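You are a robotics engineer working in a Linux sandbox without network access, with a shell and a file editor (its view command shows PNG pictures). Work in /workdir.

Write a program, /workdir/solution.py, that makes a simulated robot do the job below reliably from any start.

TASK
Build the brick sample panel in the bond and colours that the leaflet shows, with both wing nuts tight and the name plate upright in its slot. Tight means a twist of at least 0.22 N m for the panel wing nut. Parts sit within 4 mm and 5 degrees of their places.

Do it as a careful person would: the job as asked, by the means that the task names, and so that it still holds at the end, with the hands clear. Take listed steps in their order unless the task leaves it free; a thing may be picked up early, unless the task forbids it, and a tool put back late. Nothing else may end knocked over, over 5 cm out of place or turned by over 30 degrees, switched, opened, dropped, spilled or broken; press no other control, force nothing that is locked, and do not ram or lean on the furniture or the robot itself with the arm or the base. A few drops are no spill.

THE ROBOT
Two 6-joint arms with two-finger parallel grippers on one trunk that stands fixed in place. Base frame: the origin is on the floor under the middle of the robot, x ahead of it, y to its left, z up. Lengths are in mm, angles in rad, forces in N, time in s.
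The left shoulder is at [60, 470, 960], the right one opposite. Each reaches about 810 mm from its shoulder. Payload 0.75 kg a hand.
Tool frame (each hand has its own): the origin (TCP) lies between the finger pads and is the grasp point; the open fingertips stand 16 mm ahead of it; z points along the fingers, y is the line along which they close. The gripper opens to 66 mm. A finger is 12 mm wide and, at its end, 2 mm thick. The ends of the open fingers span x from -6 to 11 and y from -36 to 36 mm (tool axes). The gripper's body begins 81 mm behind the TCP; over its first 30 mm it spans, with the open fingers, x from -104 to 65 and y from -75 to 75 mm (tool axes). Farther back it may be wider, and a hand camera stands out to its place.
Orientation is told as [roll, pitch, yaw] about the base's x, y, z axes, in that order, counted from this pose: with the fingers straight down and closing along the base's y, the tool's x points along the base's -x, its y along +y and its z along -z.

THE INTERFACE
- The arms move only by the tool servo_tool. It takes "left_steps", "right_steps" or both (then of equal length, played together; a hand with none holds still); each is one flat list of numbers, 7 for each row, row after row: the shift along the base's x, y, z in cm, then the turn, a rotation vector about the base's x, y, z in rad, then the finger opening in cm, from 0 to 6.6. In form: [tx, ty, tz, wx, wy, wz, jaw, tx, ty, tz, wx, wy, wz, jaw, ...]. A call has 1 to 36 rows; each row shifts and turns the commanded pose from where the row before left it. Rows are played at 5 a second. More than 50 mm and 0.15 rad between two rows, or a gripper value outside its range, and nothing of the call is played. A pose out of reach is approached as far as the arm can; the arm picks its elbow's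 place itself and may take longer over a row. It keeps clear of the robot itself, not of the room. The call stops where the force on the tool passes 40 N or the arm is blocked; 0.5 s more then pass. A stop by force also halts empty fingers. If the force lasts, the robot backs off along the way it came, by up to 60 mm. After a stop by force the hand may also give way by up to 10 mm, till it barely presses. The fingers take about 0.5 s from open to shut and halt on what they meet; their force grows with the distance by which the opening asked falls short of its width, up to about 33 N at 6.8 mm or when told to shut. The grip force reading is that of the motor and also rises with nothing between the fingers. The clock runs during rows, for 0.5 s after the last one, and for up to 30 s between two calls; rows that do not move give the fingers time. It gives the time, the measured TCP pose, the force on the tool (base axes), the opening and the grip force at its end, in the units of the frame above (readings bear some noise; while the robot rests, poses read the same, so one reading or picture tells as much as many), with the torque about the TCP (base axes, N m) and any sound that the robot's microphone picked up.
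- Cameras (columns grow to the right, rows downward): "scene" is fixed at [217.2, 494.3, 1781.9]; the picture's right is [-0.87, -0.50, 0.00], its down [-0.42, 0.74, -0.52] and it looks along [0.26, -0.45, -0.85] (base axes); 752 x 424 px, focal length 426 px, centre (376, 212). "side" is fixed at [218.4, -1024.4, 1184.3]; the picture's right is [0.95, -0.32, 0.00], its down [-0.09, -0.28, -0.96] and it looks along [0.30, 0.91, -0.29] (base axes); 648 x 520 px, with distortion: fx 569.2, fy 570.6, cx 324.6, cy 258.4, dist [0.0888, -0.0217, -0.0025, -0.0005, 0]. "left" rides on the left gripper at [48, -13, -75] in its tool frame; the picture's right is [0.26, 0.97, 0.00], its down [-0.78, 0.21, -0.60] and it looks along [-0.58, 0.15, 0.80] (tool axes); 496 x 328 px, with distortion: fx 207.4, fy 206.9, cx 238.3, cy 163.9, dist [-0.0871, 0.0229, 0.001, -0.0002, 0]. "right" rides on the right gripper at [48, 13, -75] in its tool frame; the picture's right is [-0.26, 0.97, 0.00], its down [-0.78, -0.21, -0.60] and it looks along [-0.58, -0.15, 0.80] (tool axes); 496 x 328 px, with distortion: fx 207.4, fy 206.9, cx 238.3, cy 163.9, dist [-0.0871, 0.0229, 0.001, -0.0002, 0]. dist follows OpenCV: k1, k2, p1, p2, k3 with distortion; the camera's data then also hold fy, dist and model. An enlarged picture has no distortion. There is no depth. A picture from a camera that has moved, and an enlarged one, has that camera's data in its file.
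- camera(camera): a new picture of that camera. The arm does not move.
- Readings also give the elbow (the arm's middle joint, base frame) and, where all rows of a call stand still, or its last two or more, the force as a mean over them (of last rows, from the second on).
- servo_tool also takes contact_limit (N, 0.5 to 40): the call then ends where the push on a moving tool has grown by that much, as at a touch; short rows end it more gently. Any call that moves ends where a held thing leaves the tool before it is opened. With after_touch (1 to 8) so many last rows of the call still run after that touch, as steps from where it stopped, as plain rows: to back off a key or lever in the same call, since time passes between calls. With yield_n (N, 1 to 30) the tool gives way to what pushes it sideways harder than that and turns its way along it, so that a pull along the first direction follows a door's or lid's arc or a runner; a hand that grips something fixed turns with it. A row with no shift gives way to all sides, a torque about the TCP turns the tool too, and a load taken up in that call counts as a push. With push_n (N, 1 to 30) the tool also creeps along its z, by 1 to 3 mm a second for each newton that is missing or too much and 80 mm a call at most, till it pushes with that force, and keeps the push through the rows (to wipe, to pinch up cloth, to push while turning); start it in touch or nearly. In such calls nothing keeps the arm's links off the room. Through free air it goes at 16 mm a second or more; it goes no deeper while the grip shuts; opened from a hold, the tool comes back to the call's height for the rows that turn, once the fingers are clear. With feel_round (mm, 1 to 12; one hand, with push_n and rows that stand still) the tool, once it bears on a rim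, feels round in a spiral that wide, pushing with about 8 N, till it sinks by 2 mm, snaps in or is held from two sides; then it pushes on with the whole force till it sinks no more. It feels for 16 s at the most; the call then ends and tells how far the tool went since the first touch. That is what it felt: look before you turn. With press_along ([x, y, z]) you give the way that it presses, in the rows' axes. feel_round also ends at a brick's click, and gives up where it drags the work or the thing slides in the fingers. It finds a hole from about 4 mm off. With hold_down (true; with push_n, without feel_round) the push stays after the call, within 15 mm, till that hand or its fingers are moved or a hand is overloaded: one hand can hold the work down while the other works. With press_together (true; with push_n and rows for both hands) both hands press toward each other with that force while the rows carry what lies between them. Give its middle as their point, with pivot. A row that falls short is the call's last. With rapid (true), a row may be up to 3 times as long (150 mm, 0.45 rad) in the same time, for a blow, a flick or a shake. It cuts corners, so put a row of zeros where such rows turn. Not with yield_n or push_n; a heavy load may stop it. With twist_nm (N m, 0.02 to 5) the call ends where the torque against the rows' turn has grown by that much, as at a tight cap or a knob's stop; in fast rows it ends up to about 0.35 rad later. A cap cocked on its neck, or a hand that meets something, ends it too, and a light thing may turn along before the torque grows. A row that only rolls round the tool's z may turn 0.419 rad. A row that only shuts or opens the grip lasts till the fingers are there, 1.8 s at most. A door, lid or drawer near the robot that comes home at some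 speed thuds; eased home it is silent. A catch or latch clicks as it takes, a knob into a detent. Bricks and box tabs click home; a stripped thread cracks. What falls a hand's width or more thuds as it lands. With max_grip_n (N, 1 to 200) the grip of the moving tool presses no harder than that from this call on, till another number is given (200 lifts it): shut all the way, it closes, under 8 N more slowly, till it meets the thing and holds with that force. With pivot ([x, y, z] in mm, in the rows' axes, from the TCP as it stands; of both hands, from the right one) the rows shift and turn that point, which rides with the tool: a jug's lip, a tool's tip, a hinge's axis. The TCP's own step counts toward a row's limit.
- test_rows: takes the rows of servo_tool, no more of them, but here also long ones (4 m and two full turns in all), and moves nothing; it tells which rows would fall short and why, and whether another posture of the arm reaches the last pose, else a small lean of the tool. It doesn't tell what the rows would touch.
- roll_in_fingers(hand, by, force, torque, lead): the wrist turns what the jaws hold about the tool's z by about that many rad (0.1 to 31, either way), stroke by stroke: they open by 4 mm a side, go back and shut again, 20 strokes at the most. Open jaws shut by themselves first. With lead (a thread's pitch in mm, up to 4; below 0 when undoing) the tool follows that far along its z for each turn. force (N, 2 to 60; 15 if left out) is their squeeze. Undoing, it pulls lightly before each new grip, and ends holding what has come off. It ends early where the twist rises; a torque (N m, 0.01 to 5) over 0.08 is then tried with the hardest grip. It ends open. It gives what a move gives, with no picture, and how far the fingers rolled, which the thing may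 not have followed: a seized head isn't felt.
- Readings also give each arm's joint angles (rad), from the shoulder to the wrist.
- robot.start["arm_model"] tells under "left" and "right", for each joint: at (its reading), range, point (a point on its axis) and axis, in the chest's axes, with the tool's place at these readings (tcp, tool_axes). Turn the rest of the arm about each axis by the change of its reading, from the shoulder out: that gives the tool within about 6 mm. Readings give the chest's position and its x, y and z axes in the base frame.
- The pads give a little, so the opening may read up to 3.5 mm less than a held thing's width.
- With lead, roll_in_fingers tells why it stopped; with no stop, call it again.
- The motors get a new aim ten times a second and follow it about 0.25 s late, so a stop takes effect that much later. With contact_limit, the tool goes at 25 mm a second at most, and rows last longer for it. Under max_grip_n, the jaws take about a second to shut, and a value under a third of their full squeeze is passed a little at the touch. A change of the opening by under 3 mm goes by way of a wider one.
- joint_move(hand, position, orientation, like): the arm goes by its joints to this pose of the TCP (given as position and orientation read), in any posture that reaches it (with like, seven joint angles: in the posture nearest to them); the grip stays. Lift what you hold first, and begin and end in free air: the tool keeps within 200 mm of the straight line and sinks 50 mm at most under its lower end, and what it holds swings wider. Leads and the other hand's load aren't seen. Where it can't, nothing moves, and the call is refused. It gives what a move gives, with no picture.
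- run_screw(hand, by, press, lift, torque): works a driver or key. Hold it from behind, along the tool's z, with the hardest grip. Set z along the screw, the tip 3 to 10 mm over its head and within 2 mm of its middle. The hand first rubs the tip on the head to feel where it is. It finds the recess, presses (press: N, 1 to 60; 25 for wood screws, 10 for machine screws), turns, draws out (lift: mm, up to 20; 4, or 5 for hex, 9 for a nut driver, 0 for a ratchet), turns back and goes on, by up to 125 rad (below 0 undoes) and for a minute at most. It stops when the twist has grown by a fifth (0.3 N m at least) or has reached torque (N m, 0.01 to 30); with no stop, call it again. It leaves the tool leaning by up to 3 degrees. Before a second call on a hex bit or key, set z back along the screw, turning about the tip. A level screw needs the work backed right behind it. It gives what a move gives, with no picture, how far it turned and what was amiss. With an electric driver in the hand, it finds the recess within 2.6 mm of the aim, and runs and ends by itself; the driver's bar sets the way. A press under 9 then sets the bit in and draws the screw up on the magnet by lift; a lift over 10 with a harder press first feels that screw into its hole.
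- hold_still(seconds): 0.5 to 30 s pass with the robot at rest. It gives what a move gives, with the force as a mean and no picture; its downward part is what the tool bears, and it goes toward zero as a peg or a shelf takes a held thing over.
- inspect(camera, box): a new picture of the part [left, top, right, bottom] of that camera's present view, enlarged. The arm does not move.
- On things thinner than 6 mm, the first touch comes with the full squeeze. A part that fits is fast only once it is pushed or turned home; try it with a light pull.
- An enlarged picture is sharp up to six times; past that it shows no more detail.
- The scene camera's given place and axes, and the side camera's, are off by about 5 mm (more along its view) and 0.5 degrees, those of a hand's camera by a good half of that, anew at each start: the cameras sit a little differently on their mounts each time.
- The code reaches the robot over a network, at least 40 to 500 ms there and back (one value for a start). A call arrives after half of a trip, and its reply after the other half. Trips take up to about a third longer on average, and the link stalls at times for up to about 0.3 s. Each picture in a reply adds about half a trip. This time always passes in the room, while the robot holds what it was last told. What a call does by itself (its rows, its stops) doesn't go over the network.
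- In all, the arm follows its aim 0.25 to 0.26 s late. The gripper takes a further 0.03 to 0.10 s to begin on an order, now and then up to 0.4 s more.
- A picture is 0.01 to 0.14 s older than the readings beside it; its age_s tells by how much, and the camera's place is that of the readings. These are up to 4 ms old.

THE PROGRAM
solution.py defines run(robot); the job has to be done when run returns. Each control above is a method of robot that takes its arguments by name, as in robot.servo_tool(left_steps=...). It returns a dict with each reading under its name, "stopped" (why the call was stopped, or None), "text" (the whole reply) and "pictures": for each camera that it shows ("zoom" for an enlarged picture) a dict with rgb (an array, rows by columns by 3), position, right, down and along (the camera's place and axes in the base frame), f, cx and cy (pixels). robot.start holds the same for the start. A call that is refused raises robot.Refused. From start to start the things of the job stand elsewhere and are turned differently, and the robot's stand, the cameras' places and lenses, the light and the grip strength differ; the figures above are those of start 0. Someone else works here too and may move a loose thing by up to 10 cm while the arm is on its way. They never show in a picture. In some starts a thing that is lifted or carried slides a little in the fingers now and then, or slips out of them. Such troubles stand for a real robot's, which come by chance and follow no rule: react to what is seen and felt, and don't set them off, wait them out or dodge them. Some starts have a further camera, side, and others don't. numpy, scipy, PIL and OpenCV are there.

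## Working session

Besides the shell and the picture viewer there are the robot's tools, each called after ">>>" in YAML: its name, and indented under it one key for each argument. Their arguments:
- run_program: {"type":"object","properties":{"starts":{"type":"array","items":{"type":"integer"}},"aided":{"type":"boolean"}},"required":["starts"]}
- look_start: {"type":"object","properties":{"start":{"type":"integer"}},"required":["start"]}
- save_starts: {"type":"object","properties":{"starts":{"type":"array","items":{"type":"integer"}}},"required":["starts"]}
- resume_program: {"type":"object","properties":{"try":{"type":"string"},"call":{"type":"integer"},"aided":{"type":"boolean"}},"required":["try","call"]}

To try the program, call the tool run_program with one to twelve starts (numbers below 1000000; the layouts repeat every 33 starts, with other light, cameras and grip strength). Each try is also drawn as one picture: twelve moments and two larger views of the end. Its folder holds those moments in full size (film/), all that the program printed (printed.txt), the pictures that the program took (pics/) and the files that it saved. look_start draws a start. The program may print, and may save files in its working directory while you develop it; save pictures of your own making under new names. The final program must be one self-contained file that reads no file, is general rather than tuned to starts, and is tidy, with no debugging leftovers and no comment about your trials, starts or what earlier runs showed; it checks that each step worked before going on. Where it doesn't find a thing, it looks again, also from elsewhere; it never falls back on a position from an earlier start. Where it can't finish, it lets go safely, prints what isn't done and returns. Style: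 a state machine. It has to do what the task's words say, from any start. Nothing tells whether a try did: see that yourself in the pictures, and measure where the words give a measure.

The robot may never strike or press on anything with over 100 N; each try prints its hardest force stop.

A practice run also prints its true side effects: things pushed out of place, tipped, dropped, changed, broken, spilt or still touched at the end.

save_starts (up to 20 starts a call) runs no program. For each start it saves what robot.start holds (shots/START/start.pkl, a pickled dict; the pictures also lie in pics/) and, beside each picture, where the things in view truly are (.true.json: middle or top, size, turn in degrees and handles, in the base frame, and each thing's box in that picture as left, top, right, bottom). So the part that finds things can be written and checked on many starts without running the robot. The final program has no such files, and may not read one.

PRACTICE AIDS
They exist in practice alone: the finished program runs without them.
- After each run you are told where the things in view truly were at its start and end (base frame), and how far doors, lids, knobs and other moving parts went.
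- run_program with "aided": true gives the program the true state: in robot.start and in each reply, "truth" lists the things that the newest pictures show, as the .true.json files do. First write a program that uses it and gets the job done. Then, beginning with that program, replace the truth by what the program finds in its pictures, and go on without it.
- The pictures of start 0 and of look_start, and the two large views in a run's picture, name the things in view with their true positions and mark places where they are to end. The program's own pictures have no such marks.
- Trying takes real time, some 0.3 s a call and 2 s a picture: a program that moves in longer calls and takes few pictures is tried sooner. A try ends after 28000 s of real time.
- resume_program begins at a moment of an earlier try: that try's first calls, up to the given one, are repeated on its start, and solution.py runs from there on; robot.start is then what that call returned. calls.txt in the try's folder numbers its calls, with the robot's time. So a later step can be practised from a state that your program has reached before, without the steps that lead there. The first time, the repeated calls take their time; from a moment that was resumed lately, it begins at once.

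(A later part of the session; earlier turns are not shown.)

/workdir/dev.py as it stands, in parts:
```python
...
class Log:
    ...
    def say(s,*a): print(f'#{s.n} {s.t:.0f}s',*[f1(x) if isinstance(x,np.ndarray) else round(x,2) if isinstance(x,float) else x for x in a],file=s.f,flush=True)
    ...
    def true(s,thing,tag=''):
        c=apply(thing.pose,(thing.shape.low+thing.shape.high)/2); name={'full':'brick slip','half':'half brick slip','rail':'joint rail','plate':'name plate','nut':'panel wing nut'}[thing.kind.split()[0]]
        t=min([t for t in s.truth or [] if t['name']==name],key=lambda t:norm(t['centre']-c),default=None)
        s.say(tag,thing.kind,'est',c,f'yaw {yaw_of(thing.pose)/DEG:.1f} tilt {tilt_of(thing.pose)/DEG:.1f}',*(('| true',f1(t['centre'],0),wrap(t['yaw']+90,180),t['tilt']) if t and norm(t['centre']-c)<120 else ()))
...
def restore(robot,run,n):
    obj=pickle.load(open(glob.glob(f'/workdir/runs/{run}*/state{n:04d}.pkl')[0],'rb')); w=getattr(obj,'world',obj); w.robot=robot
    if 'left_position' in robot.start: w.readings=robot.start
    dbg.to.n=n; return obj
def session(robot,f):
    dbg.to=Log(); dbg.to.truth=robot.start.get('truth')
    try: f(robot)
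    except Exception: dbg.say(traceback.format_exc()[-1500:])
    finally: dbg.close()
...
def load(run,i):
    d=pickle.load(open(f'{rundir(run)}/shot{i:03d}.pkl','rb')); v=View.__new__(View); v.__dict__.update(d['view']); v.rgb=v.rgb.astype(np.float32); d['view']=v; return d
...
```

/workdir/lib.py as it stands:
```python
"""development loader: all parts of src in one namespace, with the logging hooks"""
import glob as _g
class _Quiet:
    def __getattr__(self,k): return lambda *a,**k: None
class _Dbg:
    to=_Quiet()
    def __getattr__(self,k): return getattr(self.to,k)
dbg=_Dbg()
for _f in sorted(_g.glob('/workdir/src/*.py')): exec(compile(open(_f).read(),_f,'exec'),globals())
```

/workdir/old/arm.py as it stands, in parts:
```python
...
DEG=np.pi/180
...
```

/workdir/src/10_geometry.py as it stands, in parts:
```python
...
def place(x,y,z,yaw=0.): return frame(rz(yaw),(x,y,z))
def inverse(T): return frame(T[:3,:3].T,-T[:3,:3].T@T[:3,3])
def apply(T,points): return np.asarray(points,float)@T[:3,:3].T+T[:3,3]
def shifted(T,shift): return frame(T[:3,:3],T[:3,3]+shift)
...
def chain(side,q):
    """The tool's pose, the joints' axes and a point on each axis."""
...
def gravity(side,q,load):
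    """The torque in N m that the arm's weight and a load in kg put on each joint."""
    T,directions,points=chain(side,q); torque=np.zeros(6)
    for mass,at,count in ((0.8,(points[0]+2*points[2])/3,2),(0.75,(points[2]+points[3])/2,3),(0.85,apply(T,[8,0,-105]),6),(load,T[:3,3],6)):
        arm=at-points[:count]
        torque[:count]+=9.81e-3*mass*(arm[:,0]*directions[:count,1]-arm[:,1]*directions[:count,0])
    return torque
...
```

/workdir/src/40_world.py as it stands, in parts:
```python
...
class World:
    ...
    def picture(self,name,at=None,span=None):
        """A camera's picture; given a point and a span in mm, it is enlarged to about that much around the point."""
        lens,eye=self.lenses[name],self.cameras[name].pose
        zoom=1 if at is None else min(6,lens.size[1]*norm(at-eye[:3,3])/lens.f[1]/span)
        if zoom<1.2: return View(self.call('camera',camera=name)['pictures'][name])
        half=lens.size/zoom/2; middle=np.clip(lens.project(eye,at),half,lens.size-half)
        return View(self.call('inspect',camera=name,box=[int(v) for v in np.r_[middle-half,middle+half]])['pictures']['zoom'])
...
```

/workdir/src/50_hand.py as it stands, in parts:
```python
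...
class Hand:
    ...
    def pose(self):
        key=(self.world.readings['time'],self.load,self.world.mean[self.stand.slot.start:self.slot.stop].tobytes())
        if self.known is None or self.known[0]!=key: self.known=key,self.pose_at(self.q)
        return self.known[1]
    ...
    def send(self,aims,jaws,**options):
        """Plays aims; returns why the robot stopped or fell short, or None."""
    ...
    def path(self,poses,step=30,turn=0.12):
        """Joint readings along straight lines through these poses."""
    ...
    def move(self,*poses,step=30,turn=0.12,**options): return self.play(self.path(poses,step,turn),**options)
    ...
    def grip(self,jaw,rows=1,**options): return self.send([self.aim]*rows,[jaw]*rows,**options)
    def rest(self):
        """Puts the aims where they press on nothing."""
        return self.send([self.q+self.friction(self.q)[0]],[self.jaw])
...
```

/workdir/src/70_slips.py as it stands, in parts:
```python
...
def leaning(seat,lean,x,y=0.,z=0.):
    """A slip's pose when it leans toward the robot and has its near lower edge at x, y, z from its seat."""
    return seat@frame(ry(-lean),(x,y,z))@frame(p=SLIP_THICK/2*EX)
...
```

```bash
cd /workdir && ./lg look
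```

```text
/workdir/runs/023_start0
#21 38s ---- B 25 40
#23 38s landed tilt 41 piv -7.8 z -0.1 tip [-9.7 0.2 31.8]
#26 40s open tilt 50 piv -0.6 z -1.0 tip [-10.6 2.2 38.0]
#28 42s p1 tilt 35 piv -2.8 z -0.1 tip [-10.4 -0.0 52.3]
#30 44s END tilt 14 piv -2.8 z -0.1 tip [-9.8 0.6 51.0]
#39 54s ---- A 16 40
#41 54s landed tilt 41 piv -10.8 z 1.9 tip [-7.5 1.7 42.3]
#44 57s open tilt 47 piv -5.0 z -0.8 tip [-9.9 2.4 47.4]
#46 59s p1 tilt 30 piv -5.4 z -0.7 tip [-9.3 1.5 55.0]
#48 61s END tilt 11 piv -5.4 z 0.1 tip [-9.2 2.9 50.2]
#57 72s ---- C 27 33
#59 72s landed tilt 91 piv 1.7 z 3.5 tip [29.0 0.1 19.2]
#62 74s open tilt 91 piv 1.7 z 3.5 tip [24.2 1.2 28.2]
#64 76s up tilt 91 piv 1.7 z 3.5 tip [26.5 -2.7 33.1]
#66 78s p1 tilt 91 piv 1.7 z 3.5 tip [36.8 -1.4 32.5]
#68 80s END tilt 91 piv 1.7 z 3.5 tip [37.6 -0.8 15.0]
```

```bash
cd /workdir && cat > solution.py <<'E'
import sys; sys.path.insert(0,'/workdir')
from dev import *
def run(robot): session(robot,test)
def test(robot):
    w=restore(robot,'019',25); L,R=w.hands['left'],w.hands['right']; h=R; y=-(ROD_Y-4-FULL/2)+6
    seat=lambda:w.base.pose@place(0,y,CHANNEL_FLOOR); lean=41*DEG; slip=[t for t in w.things if t.kind=='full brown' and t.parent is w.base][0]
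    end=apply(seat(),[-12,FULL/2,25]); T0=h.pose
    def rep(tag):
        w.picture('left',end,150); t=[t for t in dbg.truth if t['name']=='brick slip' and abs(t['centre'][0]-660)<50][0]; a=t['tilt']*DEG; piv=t["centre"][0]-670-10*np.cos(a)+28.5*np.sin(a)
        P=leaning(seat(),a,piv,t['centre'][1]-seat()[1,3]); dbg.say(tag,f'tilt {t["tilt"]} piv {piv:.1f} z {t["centre"][2]-754-10*np.sin(a)-28.5*np.cos(a):.1f} gap {h.gap} tip',apply(inverse(P)@h.pose,FINGERTIP-h.gap/2*EY)); return piv
    def jaws(*js,**o): h.send([h.aim]*len(js),list(js),**o)
    for name,f in (('28',lambda:jaws(28,28)),('ramp',lambda:jaws(5,10,14,17,18,19,20,21,22,23,24,25,26)),('26',lambda:jaws(26,26)),('34',lambda:jaws(34,34)),('soft26',lambda:(jaws(0,0,0,max_grip_n=3),rep('soft'),jaws(26,26,max_grip_n=200))),('20',lambda:jaws(19.9,19.9)),('23.5',lambda:jaws(23.5,23.5))):
        f(); piv=rep(name+' -->'); h.load=0.1
        h.move(shifted(T0,(piv+9.5)*EX),jaw=max(h.jaw,25),touch=True); h.grip(0); h.load=0.4
        h.move(shifted(h.pose,5*EZ),shifted(T0,[2,0,4]),shifted(T0,[0,0,-2]),shifted(T0,[-1,0,-4]),touch=True); h.load=0.1; h.rest(); rep('      again')
E
```

```text
(no output)
```

>>> resume_program:
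  try: "019_start0"
  call: 25
  aided: true

```text
start 0: the program ran to its end; ended at 85 s after 51 calls; force stops 0; side effects: panel slip is still touched; picture: runs/024_start0/film.png
truly, at the start (base frame, mm): brick slip middle [410.0, 321.0, 768.0], turned -96.0 degrees; brick slip middle [454.0, -444.0, 768.0], turned -91.0 degrees; joint rail middle [402.0, -55.0, 746.0], turned -94.0 degrees; half brick slip middle [565.0, 264.0, 768.0], turned -80.0 degrees; brick slip middle [391.0, -412.0, 768.0], turned -91.0 degrees; half brick slip middle [745.0, 181.0, 768.0], turned -124.0 degrees; joint rail middle [460.0, -60.0, 746.0], turned -90.0 degrees; brick slip middle [509.0, 304.0, 768.0], turned -94.0 degrees; brick slip middle [508.0, -458.0, 768.0], turned -85.0 degrees; joint rail middle [508.0, -60.0, 746.0], turned -90.0 degrees; half brick slip middle [566.0, -327.0, 768.0], turned -87.0 degrees; brick slip middle [461.0, 323.0, 768.0], turned -93.0 degrees; half brick slip middle [626.0, -386.0, 768.0], turned -85.0 degrees; joint rail middle [568.0, -29.0, 746.0], turned -91.0 degrees; name plate middle [690.0, 275.0, 768.0], turned -90.0 degrees; panel wing nut middle [590.0, -514.0, 751.0], turned -119.0 degrees
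truly, at the end (base frame, mm): brick slip middle [410.0, 321.0, 768.0], turned -96.0 degrees; brick slip middle [454.0, -444.0, 768.0], turned -91.0 degrees; joint rail middle [402.0, -55.0, 746.0], turned -94.0 degrees; half brick slip middle [565.0, 264.0, 768.0], turned -80.0 degrees; brick slip middle [391.0, -412.0, 768.0], turned -91.0 degrees; half brick slip middle [745.0, 181.0, 768.0], turned -124.0 degrees; joint rail middle [460.0, -60.0, 746.0], turned -90.0 degrees; brick slip middle [509.0, 304.0, 768.0], turned -94.0 degrees; brick slip middle [654.0, -163.0, 781.0], turned -90.0 degrees; joint rail middle [508.0, -60.0, 746.0], turned -90.0 degrees; half brick slip middle [566.0, -327.0, 768.0], turned -87.0 degrees; brick slip middle [461.0, 323.0, 768.0], turned -93.0 degrees; half brick slip middle [626.0, -386.0, 768.0], turned -85.0 degrees; joint rail middle [568.0, -29.0, 746.0], turned -91.0 degrees; name plate middle [690.0, 275.0, 768.0], turned -90.0 degrees; panel wing nut middle [590.0, -514.0, 751.0], turned -119.0 degrees
```

```bash
cd /workdir && ./lg look
```

```text
/workdir/runs/024_start0
#27 40s 28 --> tilt 50 piv -4.6 z 0.0 gap 28.2 tip [-10.8 1.3 36.7]
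#32 45s       again tilt 42 piv -5.4 z -0.9 gap 19.7 tip [-8.3 1.6 34.9]
#34 49s ramp --> tilt 46 piv -5.4 z 0.0 gap 26.1 tip [-10.4 4.3 36.5]
#39 54s       again tilt 42 piv -4.4 z -0.9 gap 19.6 tip [-9.6 4.2 34.6]
#41 55s 26 --> tilt 46 piv -3.4 z 0.0 gap 26.2 tip [-10.6 4.6 35.4]
#46 60s       again tilt 42 piv -5.4 z -0.9 gap 19.9 tip [-9.6 5.7 34.7]
#48 61s 34 --> tilt 50 piv -5.6 z -1.0 gap 34.3 tip [-11.6 5.7 35.1]
#53 66s       again tilt 42 piv -5.4 z -0.9 gap 19.8 tip [-9.3 6.1 34.1]
#55 67s soft tilt 42 piv -5.4 z -0.9 gap 20.0 tip [-9.6 6.2 34.1]
#57 68s soft26 --> tilt 50 piv -1.6 z -1.0 gap 26.4 tip [-10.4 7.4 37.8]
#62 73s       again tilt 42 piv -2.4 z -0.9 gap 19.7 tip [-8.5 8.3 36.4]
#64 75s 20 --> tilt 44 piv -1.4 z -0.4 gap 20.7 tip [-9.1 8.7 37.5]
#69 79s       again tilt 42 piv -4.4 z -0.9 gap 19.5 tip [-9.1 9.5 35.3]
#71 80s 23.5 --> tilt 48 piv -1.5 z -0.5 gap 23.9 tip [-10.0 10.2 37.9]
#76 85s       again tilt 43 piv -3.9 z -0.7 gap 19.7 tip [-8.8 11.0 35.9]
```

```bash
cd /workdir && cat > kp.py <<'E'
import sys
from dev import *
for d in ['runs/017_start0/rec.pkl','runs/023_start0/rec.pkl','runs/024_start0/rec.pkl']:
  rec=pickle.load(open(d,'rb'))
  for name in 'left','right':
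    rs=[r for r in rec if r['h']==name and not r['why']]; s=SIDE[name]
    if len(rs)<8: continue
    tau=[];e=[];g=[]
    for r in rs:
        T,dirs,pts=chain(s,r['q']); J=np.hstack([np.cross(dirs,T[:3,3]-pts)/1000,dirs])
        tau.append(J@np.r_[r['F'],r['M']]); e.append(r['aim']-r['q']); g.append(gravity(s,r['q'],0))
    tau,e,g=map(np.array,(tau,e,g)); out=[]
    for j in range(6):
        A=np.column_stack([e[:,j],g[:,j],np.ones(len(e))]); x=np.linalg.lstsq(A,tau[:,j],rcond=None)[0]; out.append(f'{-1e3/x[0]:.1f} g{x[1]/x[0]*1e3:.1f} r{np.corrcoef(A@x,tau[:,j])[0,1]:.2f}')
    print(d[5:8],name,' | '.join(out))
E
python3 kp.py
```

```text
017 left 47.3 g-0.0 r0.16 | 17.3 g-1.9 r0.86 | 8.1 g-3.1 r0.87 | 118.3 g-45.1 r0.38 | -16.6 g13.1 r0.34 | -1012.3 g837.8 r0.27
017 right 26.0 g-0.0 r0.24 | 27.4 g-5.9 r0.68 | 14.4 g-3.9 r0.55 | 235.9 g-213.4 r0.62 | 246.9 g234.9 r0.13 | -803.0 g367.4 r0.23
023 right 181.7 g-0.0 r0.06 | 46.2 g79.0 r0.68 | 15.4 g-6.6 r0.56 | -1223.7 g590.5 r0.50 | -41.6 g-159.2 r0.36 | -3353.4 g-334.4 r0.05
024 right -22.1 g0.0 r0.57 | -3.6 g94.2 r0.87 | 7.7 g-402.2 r0.95 | -40.6 g-4310.2 r0.68 | -15.0 g1442.9 r0.93 | -368.8 g-37331.6 r0.83
```

```bash
cd /workdir; ls; wc -l src/*.py *.py; cat src/00_head.py src/10_geometry.py src/20_shapes.py
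```

```text
__pycache__
dev.py
fr.py
kp.py
lg
lib.py
mont.py
old
pics
rec.py
runs
shots
show.py
solution.py
src
start0
t1.py
t2.py
v
   16 src/00_head.py
   73 src/10_geometry.py
  136 src/20_shapes.py
  130 src/30_vision.py
  101 src/40_world.py
  185 src/50_hand.py
   63 src/60_moves.py
   56 src/70_slips.py
   79 dev.py
   18 fr.py
   15 kp.py
    9 lib.py
   18 mont.py
    6 rec.py
   11 show.py
   15 solution.py
   11 t1.py
   11 t2.py
  953 total
"""Builds the brick sample panel: four courses of slips between joint rails, the name plate and two wing nuts.

One Kalman filter holds the errors of both arms, of the cameras and of every part's pose; each picture is matched
against the edges of simple solid models and corrects all of them at once. The job itself is a state machine.
Lengths are in mm and angles in rad. Poses are 4 x 4 matrices. A part's frame has y along its length and z up,
with the origin in the middle of its underside.
"""
import functools
import itertools

import cv2
import numpy as np
from scipy.ndimage import gaussian_filter1d
from scipy.spatial import ConvexHull
from scipy.spatial.distance import cdist
from scipy.spatial.transform import Rotation
# Geometry and the arms' kinematics
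DEG=np.pi/180
EX,EY,EZ=np.eye(3)
SIDE={'left':1,'right':-1}
DOWN=np.diag([-1.,1.,-1.])
FLANGE=np.array([[0.,0.,1.],[0.,1.,0.],[-1.,0.,0.]])
UPPER_ARM,UPPER_ARM_SKEW,FOREARM,WRIST_TO_TCP=np.hypot(60,300),np.arctan2(60,300),300.,200.
JOINT_LOW=np.array([-3.,-1.75,0.5,-2.95,0.17,-2.95])
JOINT_HIGH=np.array([3.,1.19,3.,2.95,2.1,2.95])

def rx(a):
    c,s=np.cos(a),np.sin(a); return np.array([[1,0,0],[0,c,-s],[0,s,c]])
def ry(a):
    c,s=np.cos(a),np.sin(a); return np.array([[c,0,s],[0,1,0],[-s,0,c]])
def rz(a):
    c,s=np.cos(a),np.sin(a); return np.array([[c,-s,0],[s,c,0],[0,0,1]])
def rotation(vector): return cv2.Rodrigues(np.array(vector,float))[0]
def rotation_vector(R): return Rotation.from_matrix(R).as_rotvec()
def norm(v,axis=-1): return np.linalg.norm(v,axis=axis)
def unit(v): return np.asarray(v,float)/(norm(v)[...,None]+1e-12)
def wrap(angle,period=2*np.pi): return (angle+period/2)%period-period/2
def frame(R=np.eye(3),p=(0,0,0)):
    T=np.eye(4); T[:3,:3]=R; T[:3,3]=p; return T
def place(x,y,z,yaw=0.): return frame(rz(yaw),(x,y,z))
def inverse(T): return frame(T[:3,:3].T,-T[:3,:3].T@T[:3,3])
def apply(T,points): return np.asarray(points,float)@T[:3,:3].T+T[:3,3]
def shifted(T,shift): return frame(T[:3,:3],T[:3,3]+shift)
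def turned(T,R,centre): return frame(R@T[:3,:3],R@(T[:3,3]-centre)+centre)
def yaw_of(T): return np.arctan2(-T[0,1],T[1,1])
def tilt_of(T): return np.arccos(np.clip(T[2,2],-1,1))
def axes(z,y):
    """The rotation with this z axis and with its y axis nearest to y."""
    z=unit(z); y=unit(y-z*np.dot(y,z)); return np.column_stack([np.cross(y,z),y,z])
def difference(A,B):
    """The shift and the turn that lead from pose A to pose B, in base axes."""
    return np.r_[B[:3,3]-A[:3,3],rotation_vector(B[:3,:3]@A[:3,:3].T)]
def between(A,B,step,turn):
    """Even steps from pose A to pose B."""
    d=difference(A,B); count=int(max(1,np.ceil(norm(d[:3])/step),np.ceil(norm(d[3:])/turn)))
    return [frame(rotation(d[3:]*t)@A[:3,:3],A[:3,3]+d[:3]*t) for t in np.arange(1,count+1)/count]
def adjoint(T):
    """Maps a small shift and turn in T's own axes to a twist about the base's origin."""
    R=T[:3,:3]; return np.block([[R,np.cross(T[:3,3],R.T).T],[np.zeros((3,3)),R]])
def shoulder(side): return np.array([60.,470.*side,960.])
def chain(side,q):
    """The tool's pose, the joints' axes and a point on each axis."""
    R=rz(-side*q[0]); directions=[-side*EZ,R[:,1],R[:,1]]
    R=R@ry(q[1]); elbow=shoulder(side)+R@[60,0,300]
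    R=R@ry(q[2]-np.pi/2); wrist=elbow+FOREARM*R[:,0]; directions.append(-side*R[:,0])
    R=R@rx(-side*q[3]); directions.append(R[:,1])
    R=R@ry(q[4]); directions.append(-side*R[:,0])
    tool=frame(R@rx(-side*q[5])@FLANGE,wrist+WRIST_TO_TCP*R[:,0])
    return tool,np.array(directions),np.array([shoulder(side),shoulder(side),elbow,wrist,wrist,wrist])
def joint_angles(side,T):
    """The joint angles that give a tool pose with the elbow up and the wrist bent one way; nan beyond reach."""
    w=T[:3,3]-WRIST_TO_TCP*T[:3,2]-shoulder(side); d=norm(w)
    if not 50<d<UPPER_ARM+FOREARM: return np.full(6,np.nan)
    azimuth,elevation=np.arctan2(w[1],w[0]),np.arctan2(w[2],np.hypot(w[0],w[1]))
    lift=np.pi/2-elevation-np.arccos((UPPER_ARM**2+d*d-FOREARM**2)/(2*UPPER_ARM*d))-UPPER_ARM_SKEW
    bend=np.pi-np.arccos((UPPER_ARM**2+FOREARM**2-d*d)/(2*UPPER_ARM*FOREARM))+UPPER_ARM_SKEW
    M=(rz(azimuth)@ry(lift+bend-np.pi/2)).T@T[:3,:3]@FLANGE.T
    return np.array([-side*azimuth,lift,bend,-side*np.arctan2(M[1,0],-M[2,0]),np.arccos(np.clip(M[0,0],-1,1)),-side*np.arctan2(M[0,1],M[0,2])])
def gravity(side,q,load):
    """The torque in N m that the arm's weight and a load in kg put on each joint."""
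    T,directions,points=chain(side,q); torque=np.zeros(6)
    for mass,at,count in ((0.8,(points[0]+2*points[2])/3,2),(0.75,(points[2]+points[3])/2,3),(0.85,apply(T,[8,0,-105]),6),(load,T[:3,3],6)):
        arm=at-points[:count]
        torque[:count]+=9.81e-3*mass*(arm[:,0]*directions[:count,1]-arm[:,1]*directions[:count,0])
    return torque
def camera_mount(side):
    """A hand camera's nominal pose in the tool frame."""
    along=unit([-0.577,0.153*side,0.802])
    return frame(axes(along,np.cross(along,[0.256*side,0.9666,0])),[48.3,-12.8*side,-74.7])
# Solid models of the parts and of the gripper
TABLE_Z=740.
FULL,HALF,SLIP_HEIGHT,SLIP_THICK=203.,101.5,57.,20.
RAIL_LENGTH,RAIL_WIDTH,WEB,LIP=444.6,27.,6.,3.5
ROD_Y,ROD_TOP,CHANNEL_FLOOR,FOOT_THICK=208.4,280.,14.,5.5
SLOT_X,SLOT_TOP,SLOT_WIDTH,SLOT_LENGTH,BLOCK_WIDTH,BLOCK_LENGTH=-48.,18.,5.5,102.,15.5,112.
PLATE_LENGTH,PLATE_HEIGHT,PLATE_THICK,HOLDER_FLOOR,HOLDER_TOP=100.,46.,4.,5.,17.
HUB_RADIUS,HUB_HEIGHT,NUT_HEIGHT,WING_THICK=8.1,11.5,23.,3.9
TIP_Z,TIP_X0,TIP_X1,ROOT_X0,ROOT_X1,TIP_THICK,ROOT_THICK=16.,-1.8,9.,-8.,15.,1.,18.
COLOURS=dict(table=(185,160,120),steel=(150,150,150),dark=(70,70,74),brown=(120,76,60),red=(190,66,44),buff=(190,165,115),mortar=(150,150,148),brass=(190,150,40),yellow=(200,170,35),wood=(170,140,100),hole=(35,33,32),paper=(185,185,172),black=(30,30,32),unknown=(128,128,128))
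PAINT={name:number for number,name in enumerate(COLOURS)}
LOG_COLOURS=np.log(np.array(list(COLOURS.values()),float)+10)
MOST_PLANES=10

class Shape:
    """Convex solids that hide and block things, the edges that pictures are matched on, and balls that fill it."""
    def __init__(self): self.planes=[]; self.paints=[]; self.corners=[]; self.edges=[]; self.balls=[]
    def hull(self,corners,paint):
        planes=np.unique(ConvexHull(corners).equations.round(3),axis=0)
        self.planes.append(np.vstack([planes,np.tile(planes[:1],(MOST_PLANES-len(planes),1))]))
        self.paints.append(PAINT[paint]); self.corners+=list(corners)
        return self
    def edge(self,start,end,face1,face2,radius=0.,weight=1.,sides=(-1,-1)):
        """An edge between two faces, rounded with a radius. With equal faces it is the outline of a round bar."""
        self.edges.append(np.r_[start,end,unit(face1),unit(face2),radius,weight,sides]); return self
    def box(self,low,high,paint,radius=0.,weights=(1,1,1),skip=()):
        """A box; weights are for its edges along x, y and z, and skip names faces (axis, 0 or 1) without edges."""
        self.hull(list(itertools.product(*zip(low,high))),paint)
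        inner=np.array([low,high],float)+[[radius],[-radius]]
        for axis,i,j in itertools.product(range(3),(0,1),(0,1)):
            u,v=(axis+1)%3,(axis+2)%3
            if weights[axis] and (u,i) not in skip and (v,j) not in skip:
                ends=inner.copy(); ends[:,u],ends[:,v]=inner[i,u],inner[j,v]
                self.edge(*ends,np.eye(3)[u]*(2*i-1),np.eye(3)[v]*(2*j-1),radius,weights[axis])
        return self
    def block(self,low,high,paint): return self.box(low,high,paint,weights=(0,0,0))
    def post(self,x,y,bottom,top,radius,paint):
        self.hull([[x+radius*np.cos(a),y+radius*np.sin(a),z] for a in np.arange(8)*np.pi/4 for z in (bottom,top)],paint)
        return self.edge([x,y,bottom],[x,y,top],EZ,EZ,radius).edge([x,y,top],[x,y,bottom],EZ,EZ,radius)
    def marking(self,corners,inner,outer,weight=1.):
        """An anticlockwise outline on a face that looks up."""
        for start,end in zip(corners,np.roll(corners,-1,0)):
            self.edge(start,end,EZ+[0,1e-3,0],EZ,0,weight,(PAINT[inner],PAINT[outer]))
        return self
    def rim(self,centre,radius,up,weight=1.):
        """The edge at one end of an upright cylinder."""
        corners=circle(centre,radius,10)
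        for start,end in zip(corners,np.roll(corners,-1,0)): self.edge(start,end,up*EZ,(start+end)/2-centre,0,weight)
        return self
    def fill(self,low,high,radius):
        rows=[np.linspace(a+radius,b-radius,int(np.ceil((b-a-2*radius)/(1.3*radius)))+1) if b-a>2*radius else [(a+b)/2] for a,b in zip(low,high)]
        self.balls+=[[*centre,radius] for centre in itertools.product(*rows)]; return self
    def done(self):
        self.planes,self.paints,self.edges=np.array(self.planes,np.float32),np.array(self.paints),np.array(self.edges).reshape(-1,16)
        self.low,self.high,self.balls=np.min(self.corners,0),np.max(self.corners,0),np.array(self.balls).reshape(-1,4)
        return self

def circle(centre,radius,count=8):
    """A polygon whose sides' middles lie about on the circle."""
    a=np.arange(count)*2*np.pi/count
    return np.array(centre)+radius/np.cos(0.85*np.pi/count)*np.column_stack([np.cos(a),np.sin(a),0*a])
def slip_shape(colour,length):
    end=length/2; shape=Shape().box([-10,4.5-end,0],[10,end-4.5,SLIP_HEIGHT],colour,1.2,(0.7,1,0.7))
    shape.box([-8.8,-end,1],[8.8,5-end,SLIP_HEIGHT-1],'mortar',1.5,(0.5,0,0.5),[(1,1)])
    shape.box([-8.8,end-5,1],[8.8,end,SLIP_HEIGHT-1],'mortar',1.5,(0.5,0,0.5),[(1,0)])
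    return shape.fill([-10,-end,0],[10,end,SLIP_HEIGHT],10)
def add_channel(shape,bottom,top,lips_below):
    """A rail's web with its lips."""
    end,side=RAIL_LENGTH/2,RAIL_WIDTH/2; shape.block([-side,-end,bottom],[side,end,top],'steel')
    for k in (-1,1):
        for z,up,lip in ((top,1,LIP),(bottom,-1,LIP*lips_below)):
            if lip: shape.hull([[k*x,y,z+up*h] for x,h in ((11,0),(side,0),(side,lip),(side-1,lip),(11,2)) for y in (-end,end)],'steel')
            shape.edge([k*side,-end,z+up*lip],[k*side,end,z+up*lip],k*EX,up*EZ)
            shape.edge([-side,k*end,z],[side,k*end,z],k*EY,up*EZ)
        for j in (-1,1): shape.edge([j*side,k*end,bottom-LIP*lips_below],[j*side,k*end,top+LIP],j*EX,k*EY)
    return shape
def rail_shape():
    shape=add_channel(Shape(),LIP,LIP+WEB,True)
    for k in (-1,1): shape.marking(circle([0,k*ROD_Y,LIP+WEB],4.5),'hole','steel',1.5)
    return shape.fill([-RAIL_WIDTH/2,-RAIL_LENGTH/2,0],[RAIL_WIDTH/2,RAIL_LENGTH/2,WEB+2*LIP],9)
def add_pocket(shape,x,bottom,top,paint,weight):
    """A block with a slot for the name plate."""
    shape.box([x-BLOCK_WIDTH/2,-BLOCK_LENGTH/2,bottom],[x+BLOCK_WIDTH/2,BLOCK_LENGTH/2,top],paint,0,(weight,)*3)
    return shape.marking(np.array([[-1,-1,0],[1,-1,0],[1,1,0],[-1,1,0]])*[SLOT_WIDTH/2,SLOT_LENGTH/2,0]+[x,0,top],'hole',paint,2*weight*(paint=='dark'))
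def base_shape():
    shape=Shape().box([-60.5,-239.5,0],[29,239.5,FOOT_THICK],'dark',0,(1,1,0),[(2,0)])
    add_channel(shape,FOOT_THICK,CHANNEL_FLOOR,False); add_pocket(shape,SLOT_X,FOOT_THICK,SLOT_TOP,'dark',0.4)
    for k in (-1,1):
        shape.post(0,k*ROD_Y,CHANNEL_FLOOR,ROD_TOP,4,'steel').marking(circle([-40.5,k*220,7],5),'steel','dark',0.6)
        shape.rim(np.array([0,k*ROD_Y,ROD_TOP]),3,1,0.5)
    return shape
def surroundings_shape():
    """The table and the leaflet's stand, in the frame of the panel's base."""
    board=np.array([[35,-110,0],[35,-470,0],[135,-470,290],[135,-110,290]],float)
    shape=Shape().block([-380,-600,-25],[230,600,0],'table')
    return shape.hull(np.vstack([board,board+[3,0,0],[[150,-110,0],[150,-470,0]]]),'paper')
def plate_shape():
    low,high=[-PLATE_THICK/2,-PLATE_LENGTH/2,0],[PLATE_THICK/2,PLATE_LENGTH/2,PLATE_HEIGHT]
    return Shape().box(low,high,'yellow',0.4,(0.5,1,1)).fill(low,high,5)
def nut_shape():
    shape=Shape().post(0,0,0,HUB_HEIGHT,HUB_RADIUS,'brass').rim(HUB_HEIGHT*EZ,HUB_RADIUS,1).rim(0*EZ,HUB_RADIUS,-1)
    shape.marking(circle(HUB_HEIGHT*EZ,4.4),'unknown','brass',0.7)
    outline=np.array([[0,7.8,4.6],[0,20,13.7],[0,20,20],[0,17,NUT_HEIGHT],[0,11,NUT_HEIGHT],[0,6.3,12]])
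    for wing in (outline,outline@rz(np.pi)):
        shape.hull(np.vstack([wing+WING_THICK/2*EX,wing-WING_THICK/2*EX]),'brass')
        for start,end,k in ((a,b,k) for a,b in zip(wing,wing[1:]) for k in (-1,1)):
            outward=np.cross(end-start,EX)*np.sign(wing[0,1])
            shape.edge(start+k*WING_THICK/2*EX,end+k*WING_THICK/2*EX,k*EX,outward)
    return shape.fill([-8,-20,0],[8,20,NUT_HEIGHT],8)
def finger_shape(k):
    """The finger on the tool's side k, with its pad at y = 0."""
    def section(z,x0,x1,thick): return [[x0,0,z],[x1,0,z],[x1,k*thick,z],[x0,k*thick,z]]
    tip,root=section(TIP_Z,TIP_X0,TIP_X1,TIP_THICK),section(-20,ROOT_X0,ROOT_X1,ROOT_THICK)
    middle,knuckle=section(-36,-12,20,27),section(-50,-14,22,48)
    shape=Shape().hull(tip+root,'black').hull(root+middle,'black').hull(middle+knuckle,'black').hull(knuckle+section(-75,-14,22,48),'black')
    faces=np.array([[-1,0,0.15],[0,-k,0],[1,0,0.15],[0,k,0.48]])
    for i in range(4): shape.edge(tip[i],root[i],faces[i],faces[(i+1)%4])
    shape.edge(tip[0],tip[1],faces[1],EZ,0,2).edge(tip[2],tip[3],faces[3],EZ,0,2)
    for z,radius in ((14,2),(9,3),(2,4.5),(-7,6.5),(-18,9),(-32,13)):
        shape.balls+=[[3.5+x*max(0,9-0.22*z-radius),k*radius,z,radius] for x in (-1,1)]
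    return shape.fill([-12,min(0,k*46),-70],[20,max(0,k*46),-38],15)
def gripper_shape():
    shape=Shape()
    for low,high,radius in (([-24,-76,-102],[28,76,-74],13),([-104,-24,-140],[-45,24,-90],16),([-45,-32,-160],[28,32,-102],22),([-25,-30,-225],[25,30,-160],27)):
        shape.block(low,high,'black').fill(low,high,radius)
    return shape.fill([38,-22,-98],[70,22,-68],14)

@functools.lru_cache(None)
def shape_of(kind):
    """The model of a kind of thing; a slip's kind is its size and colour, as in 'full red'."""
    size,_,colour=kind.partition(' ')
    if size in ('full','half'): return slip_shape(colour,FULL if size=='full' else HALF).done()
    makers={'rail':rail_shape,'base':base_shape,'surroundings':surroundings_shape,'plate':plate_shape,'nut':nut_shape,'gripper':gripper_shape,
        'holder':lambda:add_pocket(Shape(),0,0,HOLDER_TOP,'wood',0.7),'finger -':lambda:finger_shape(-1),'finger +':lambda:finger_shape(1),
        'limb':lambda:Shape().block([-32,-32,-20],[32,32,320],'black')}
    return makers[kind]().done()
```

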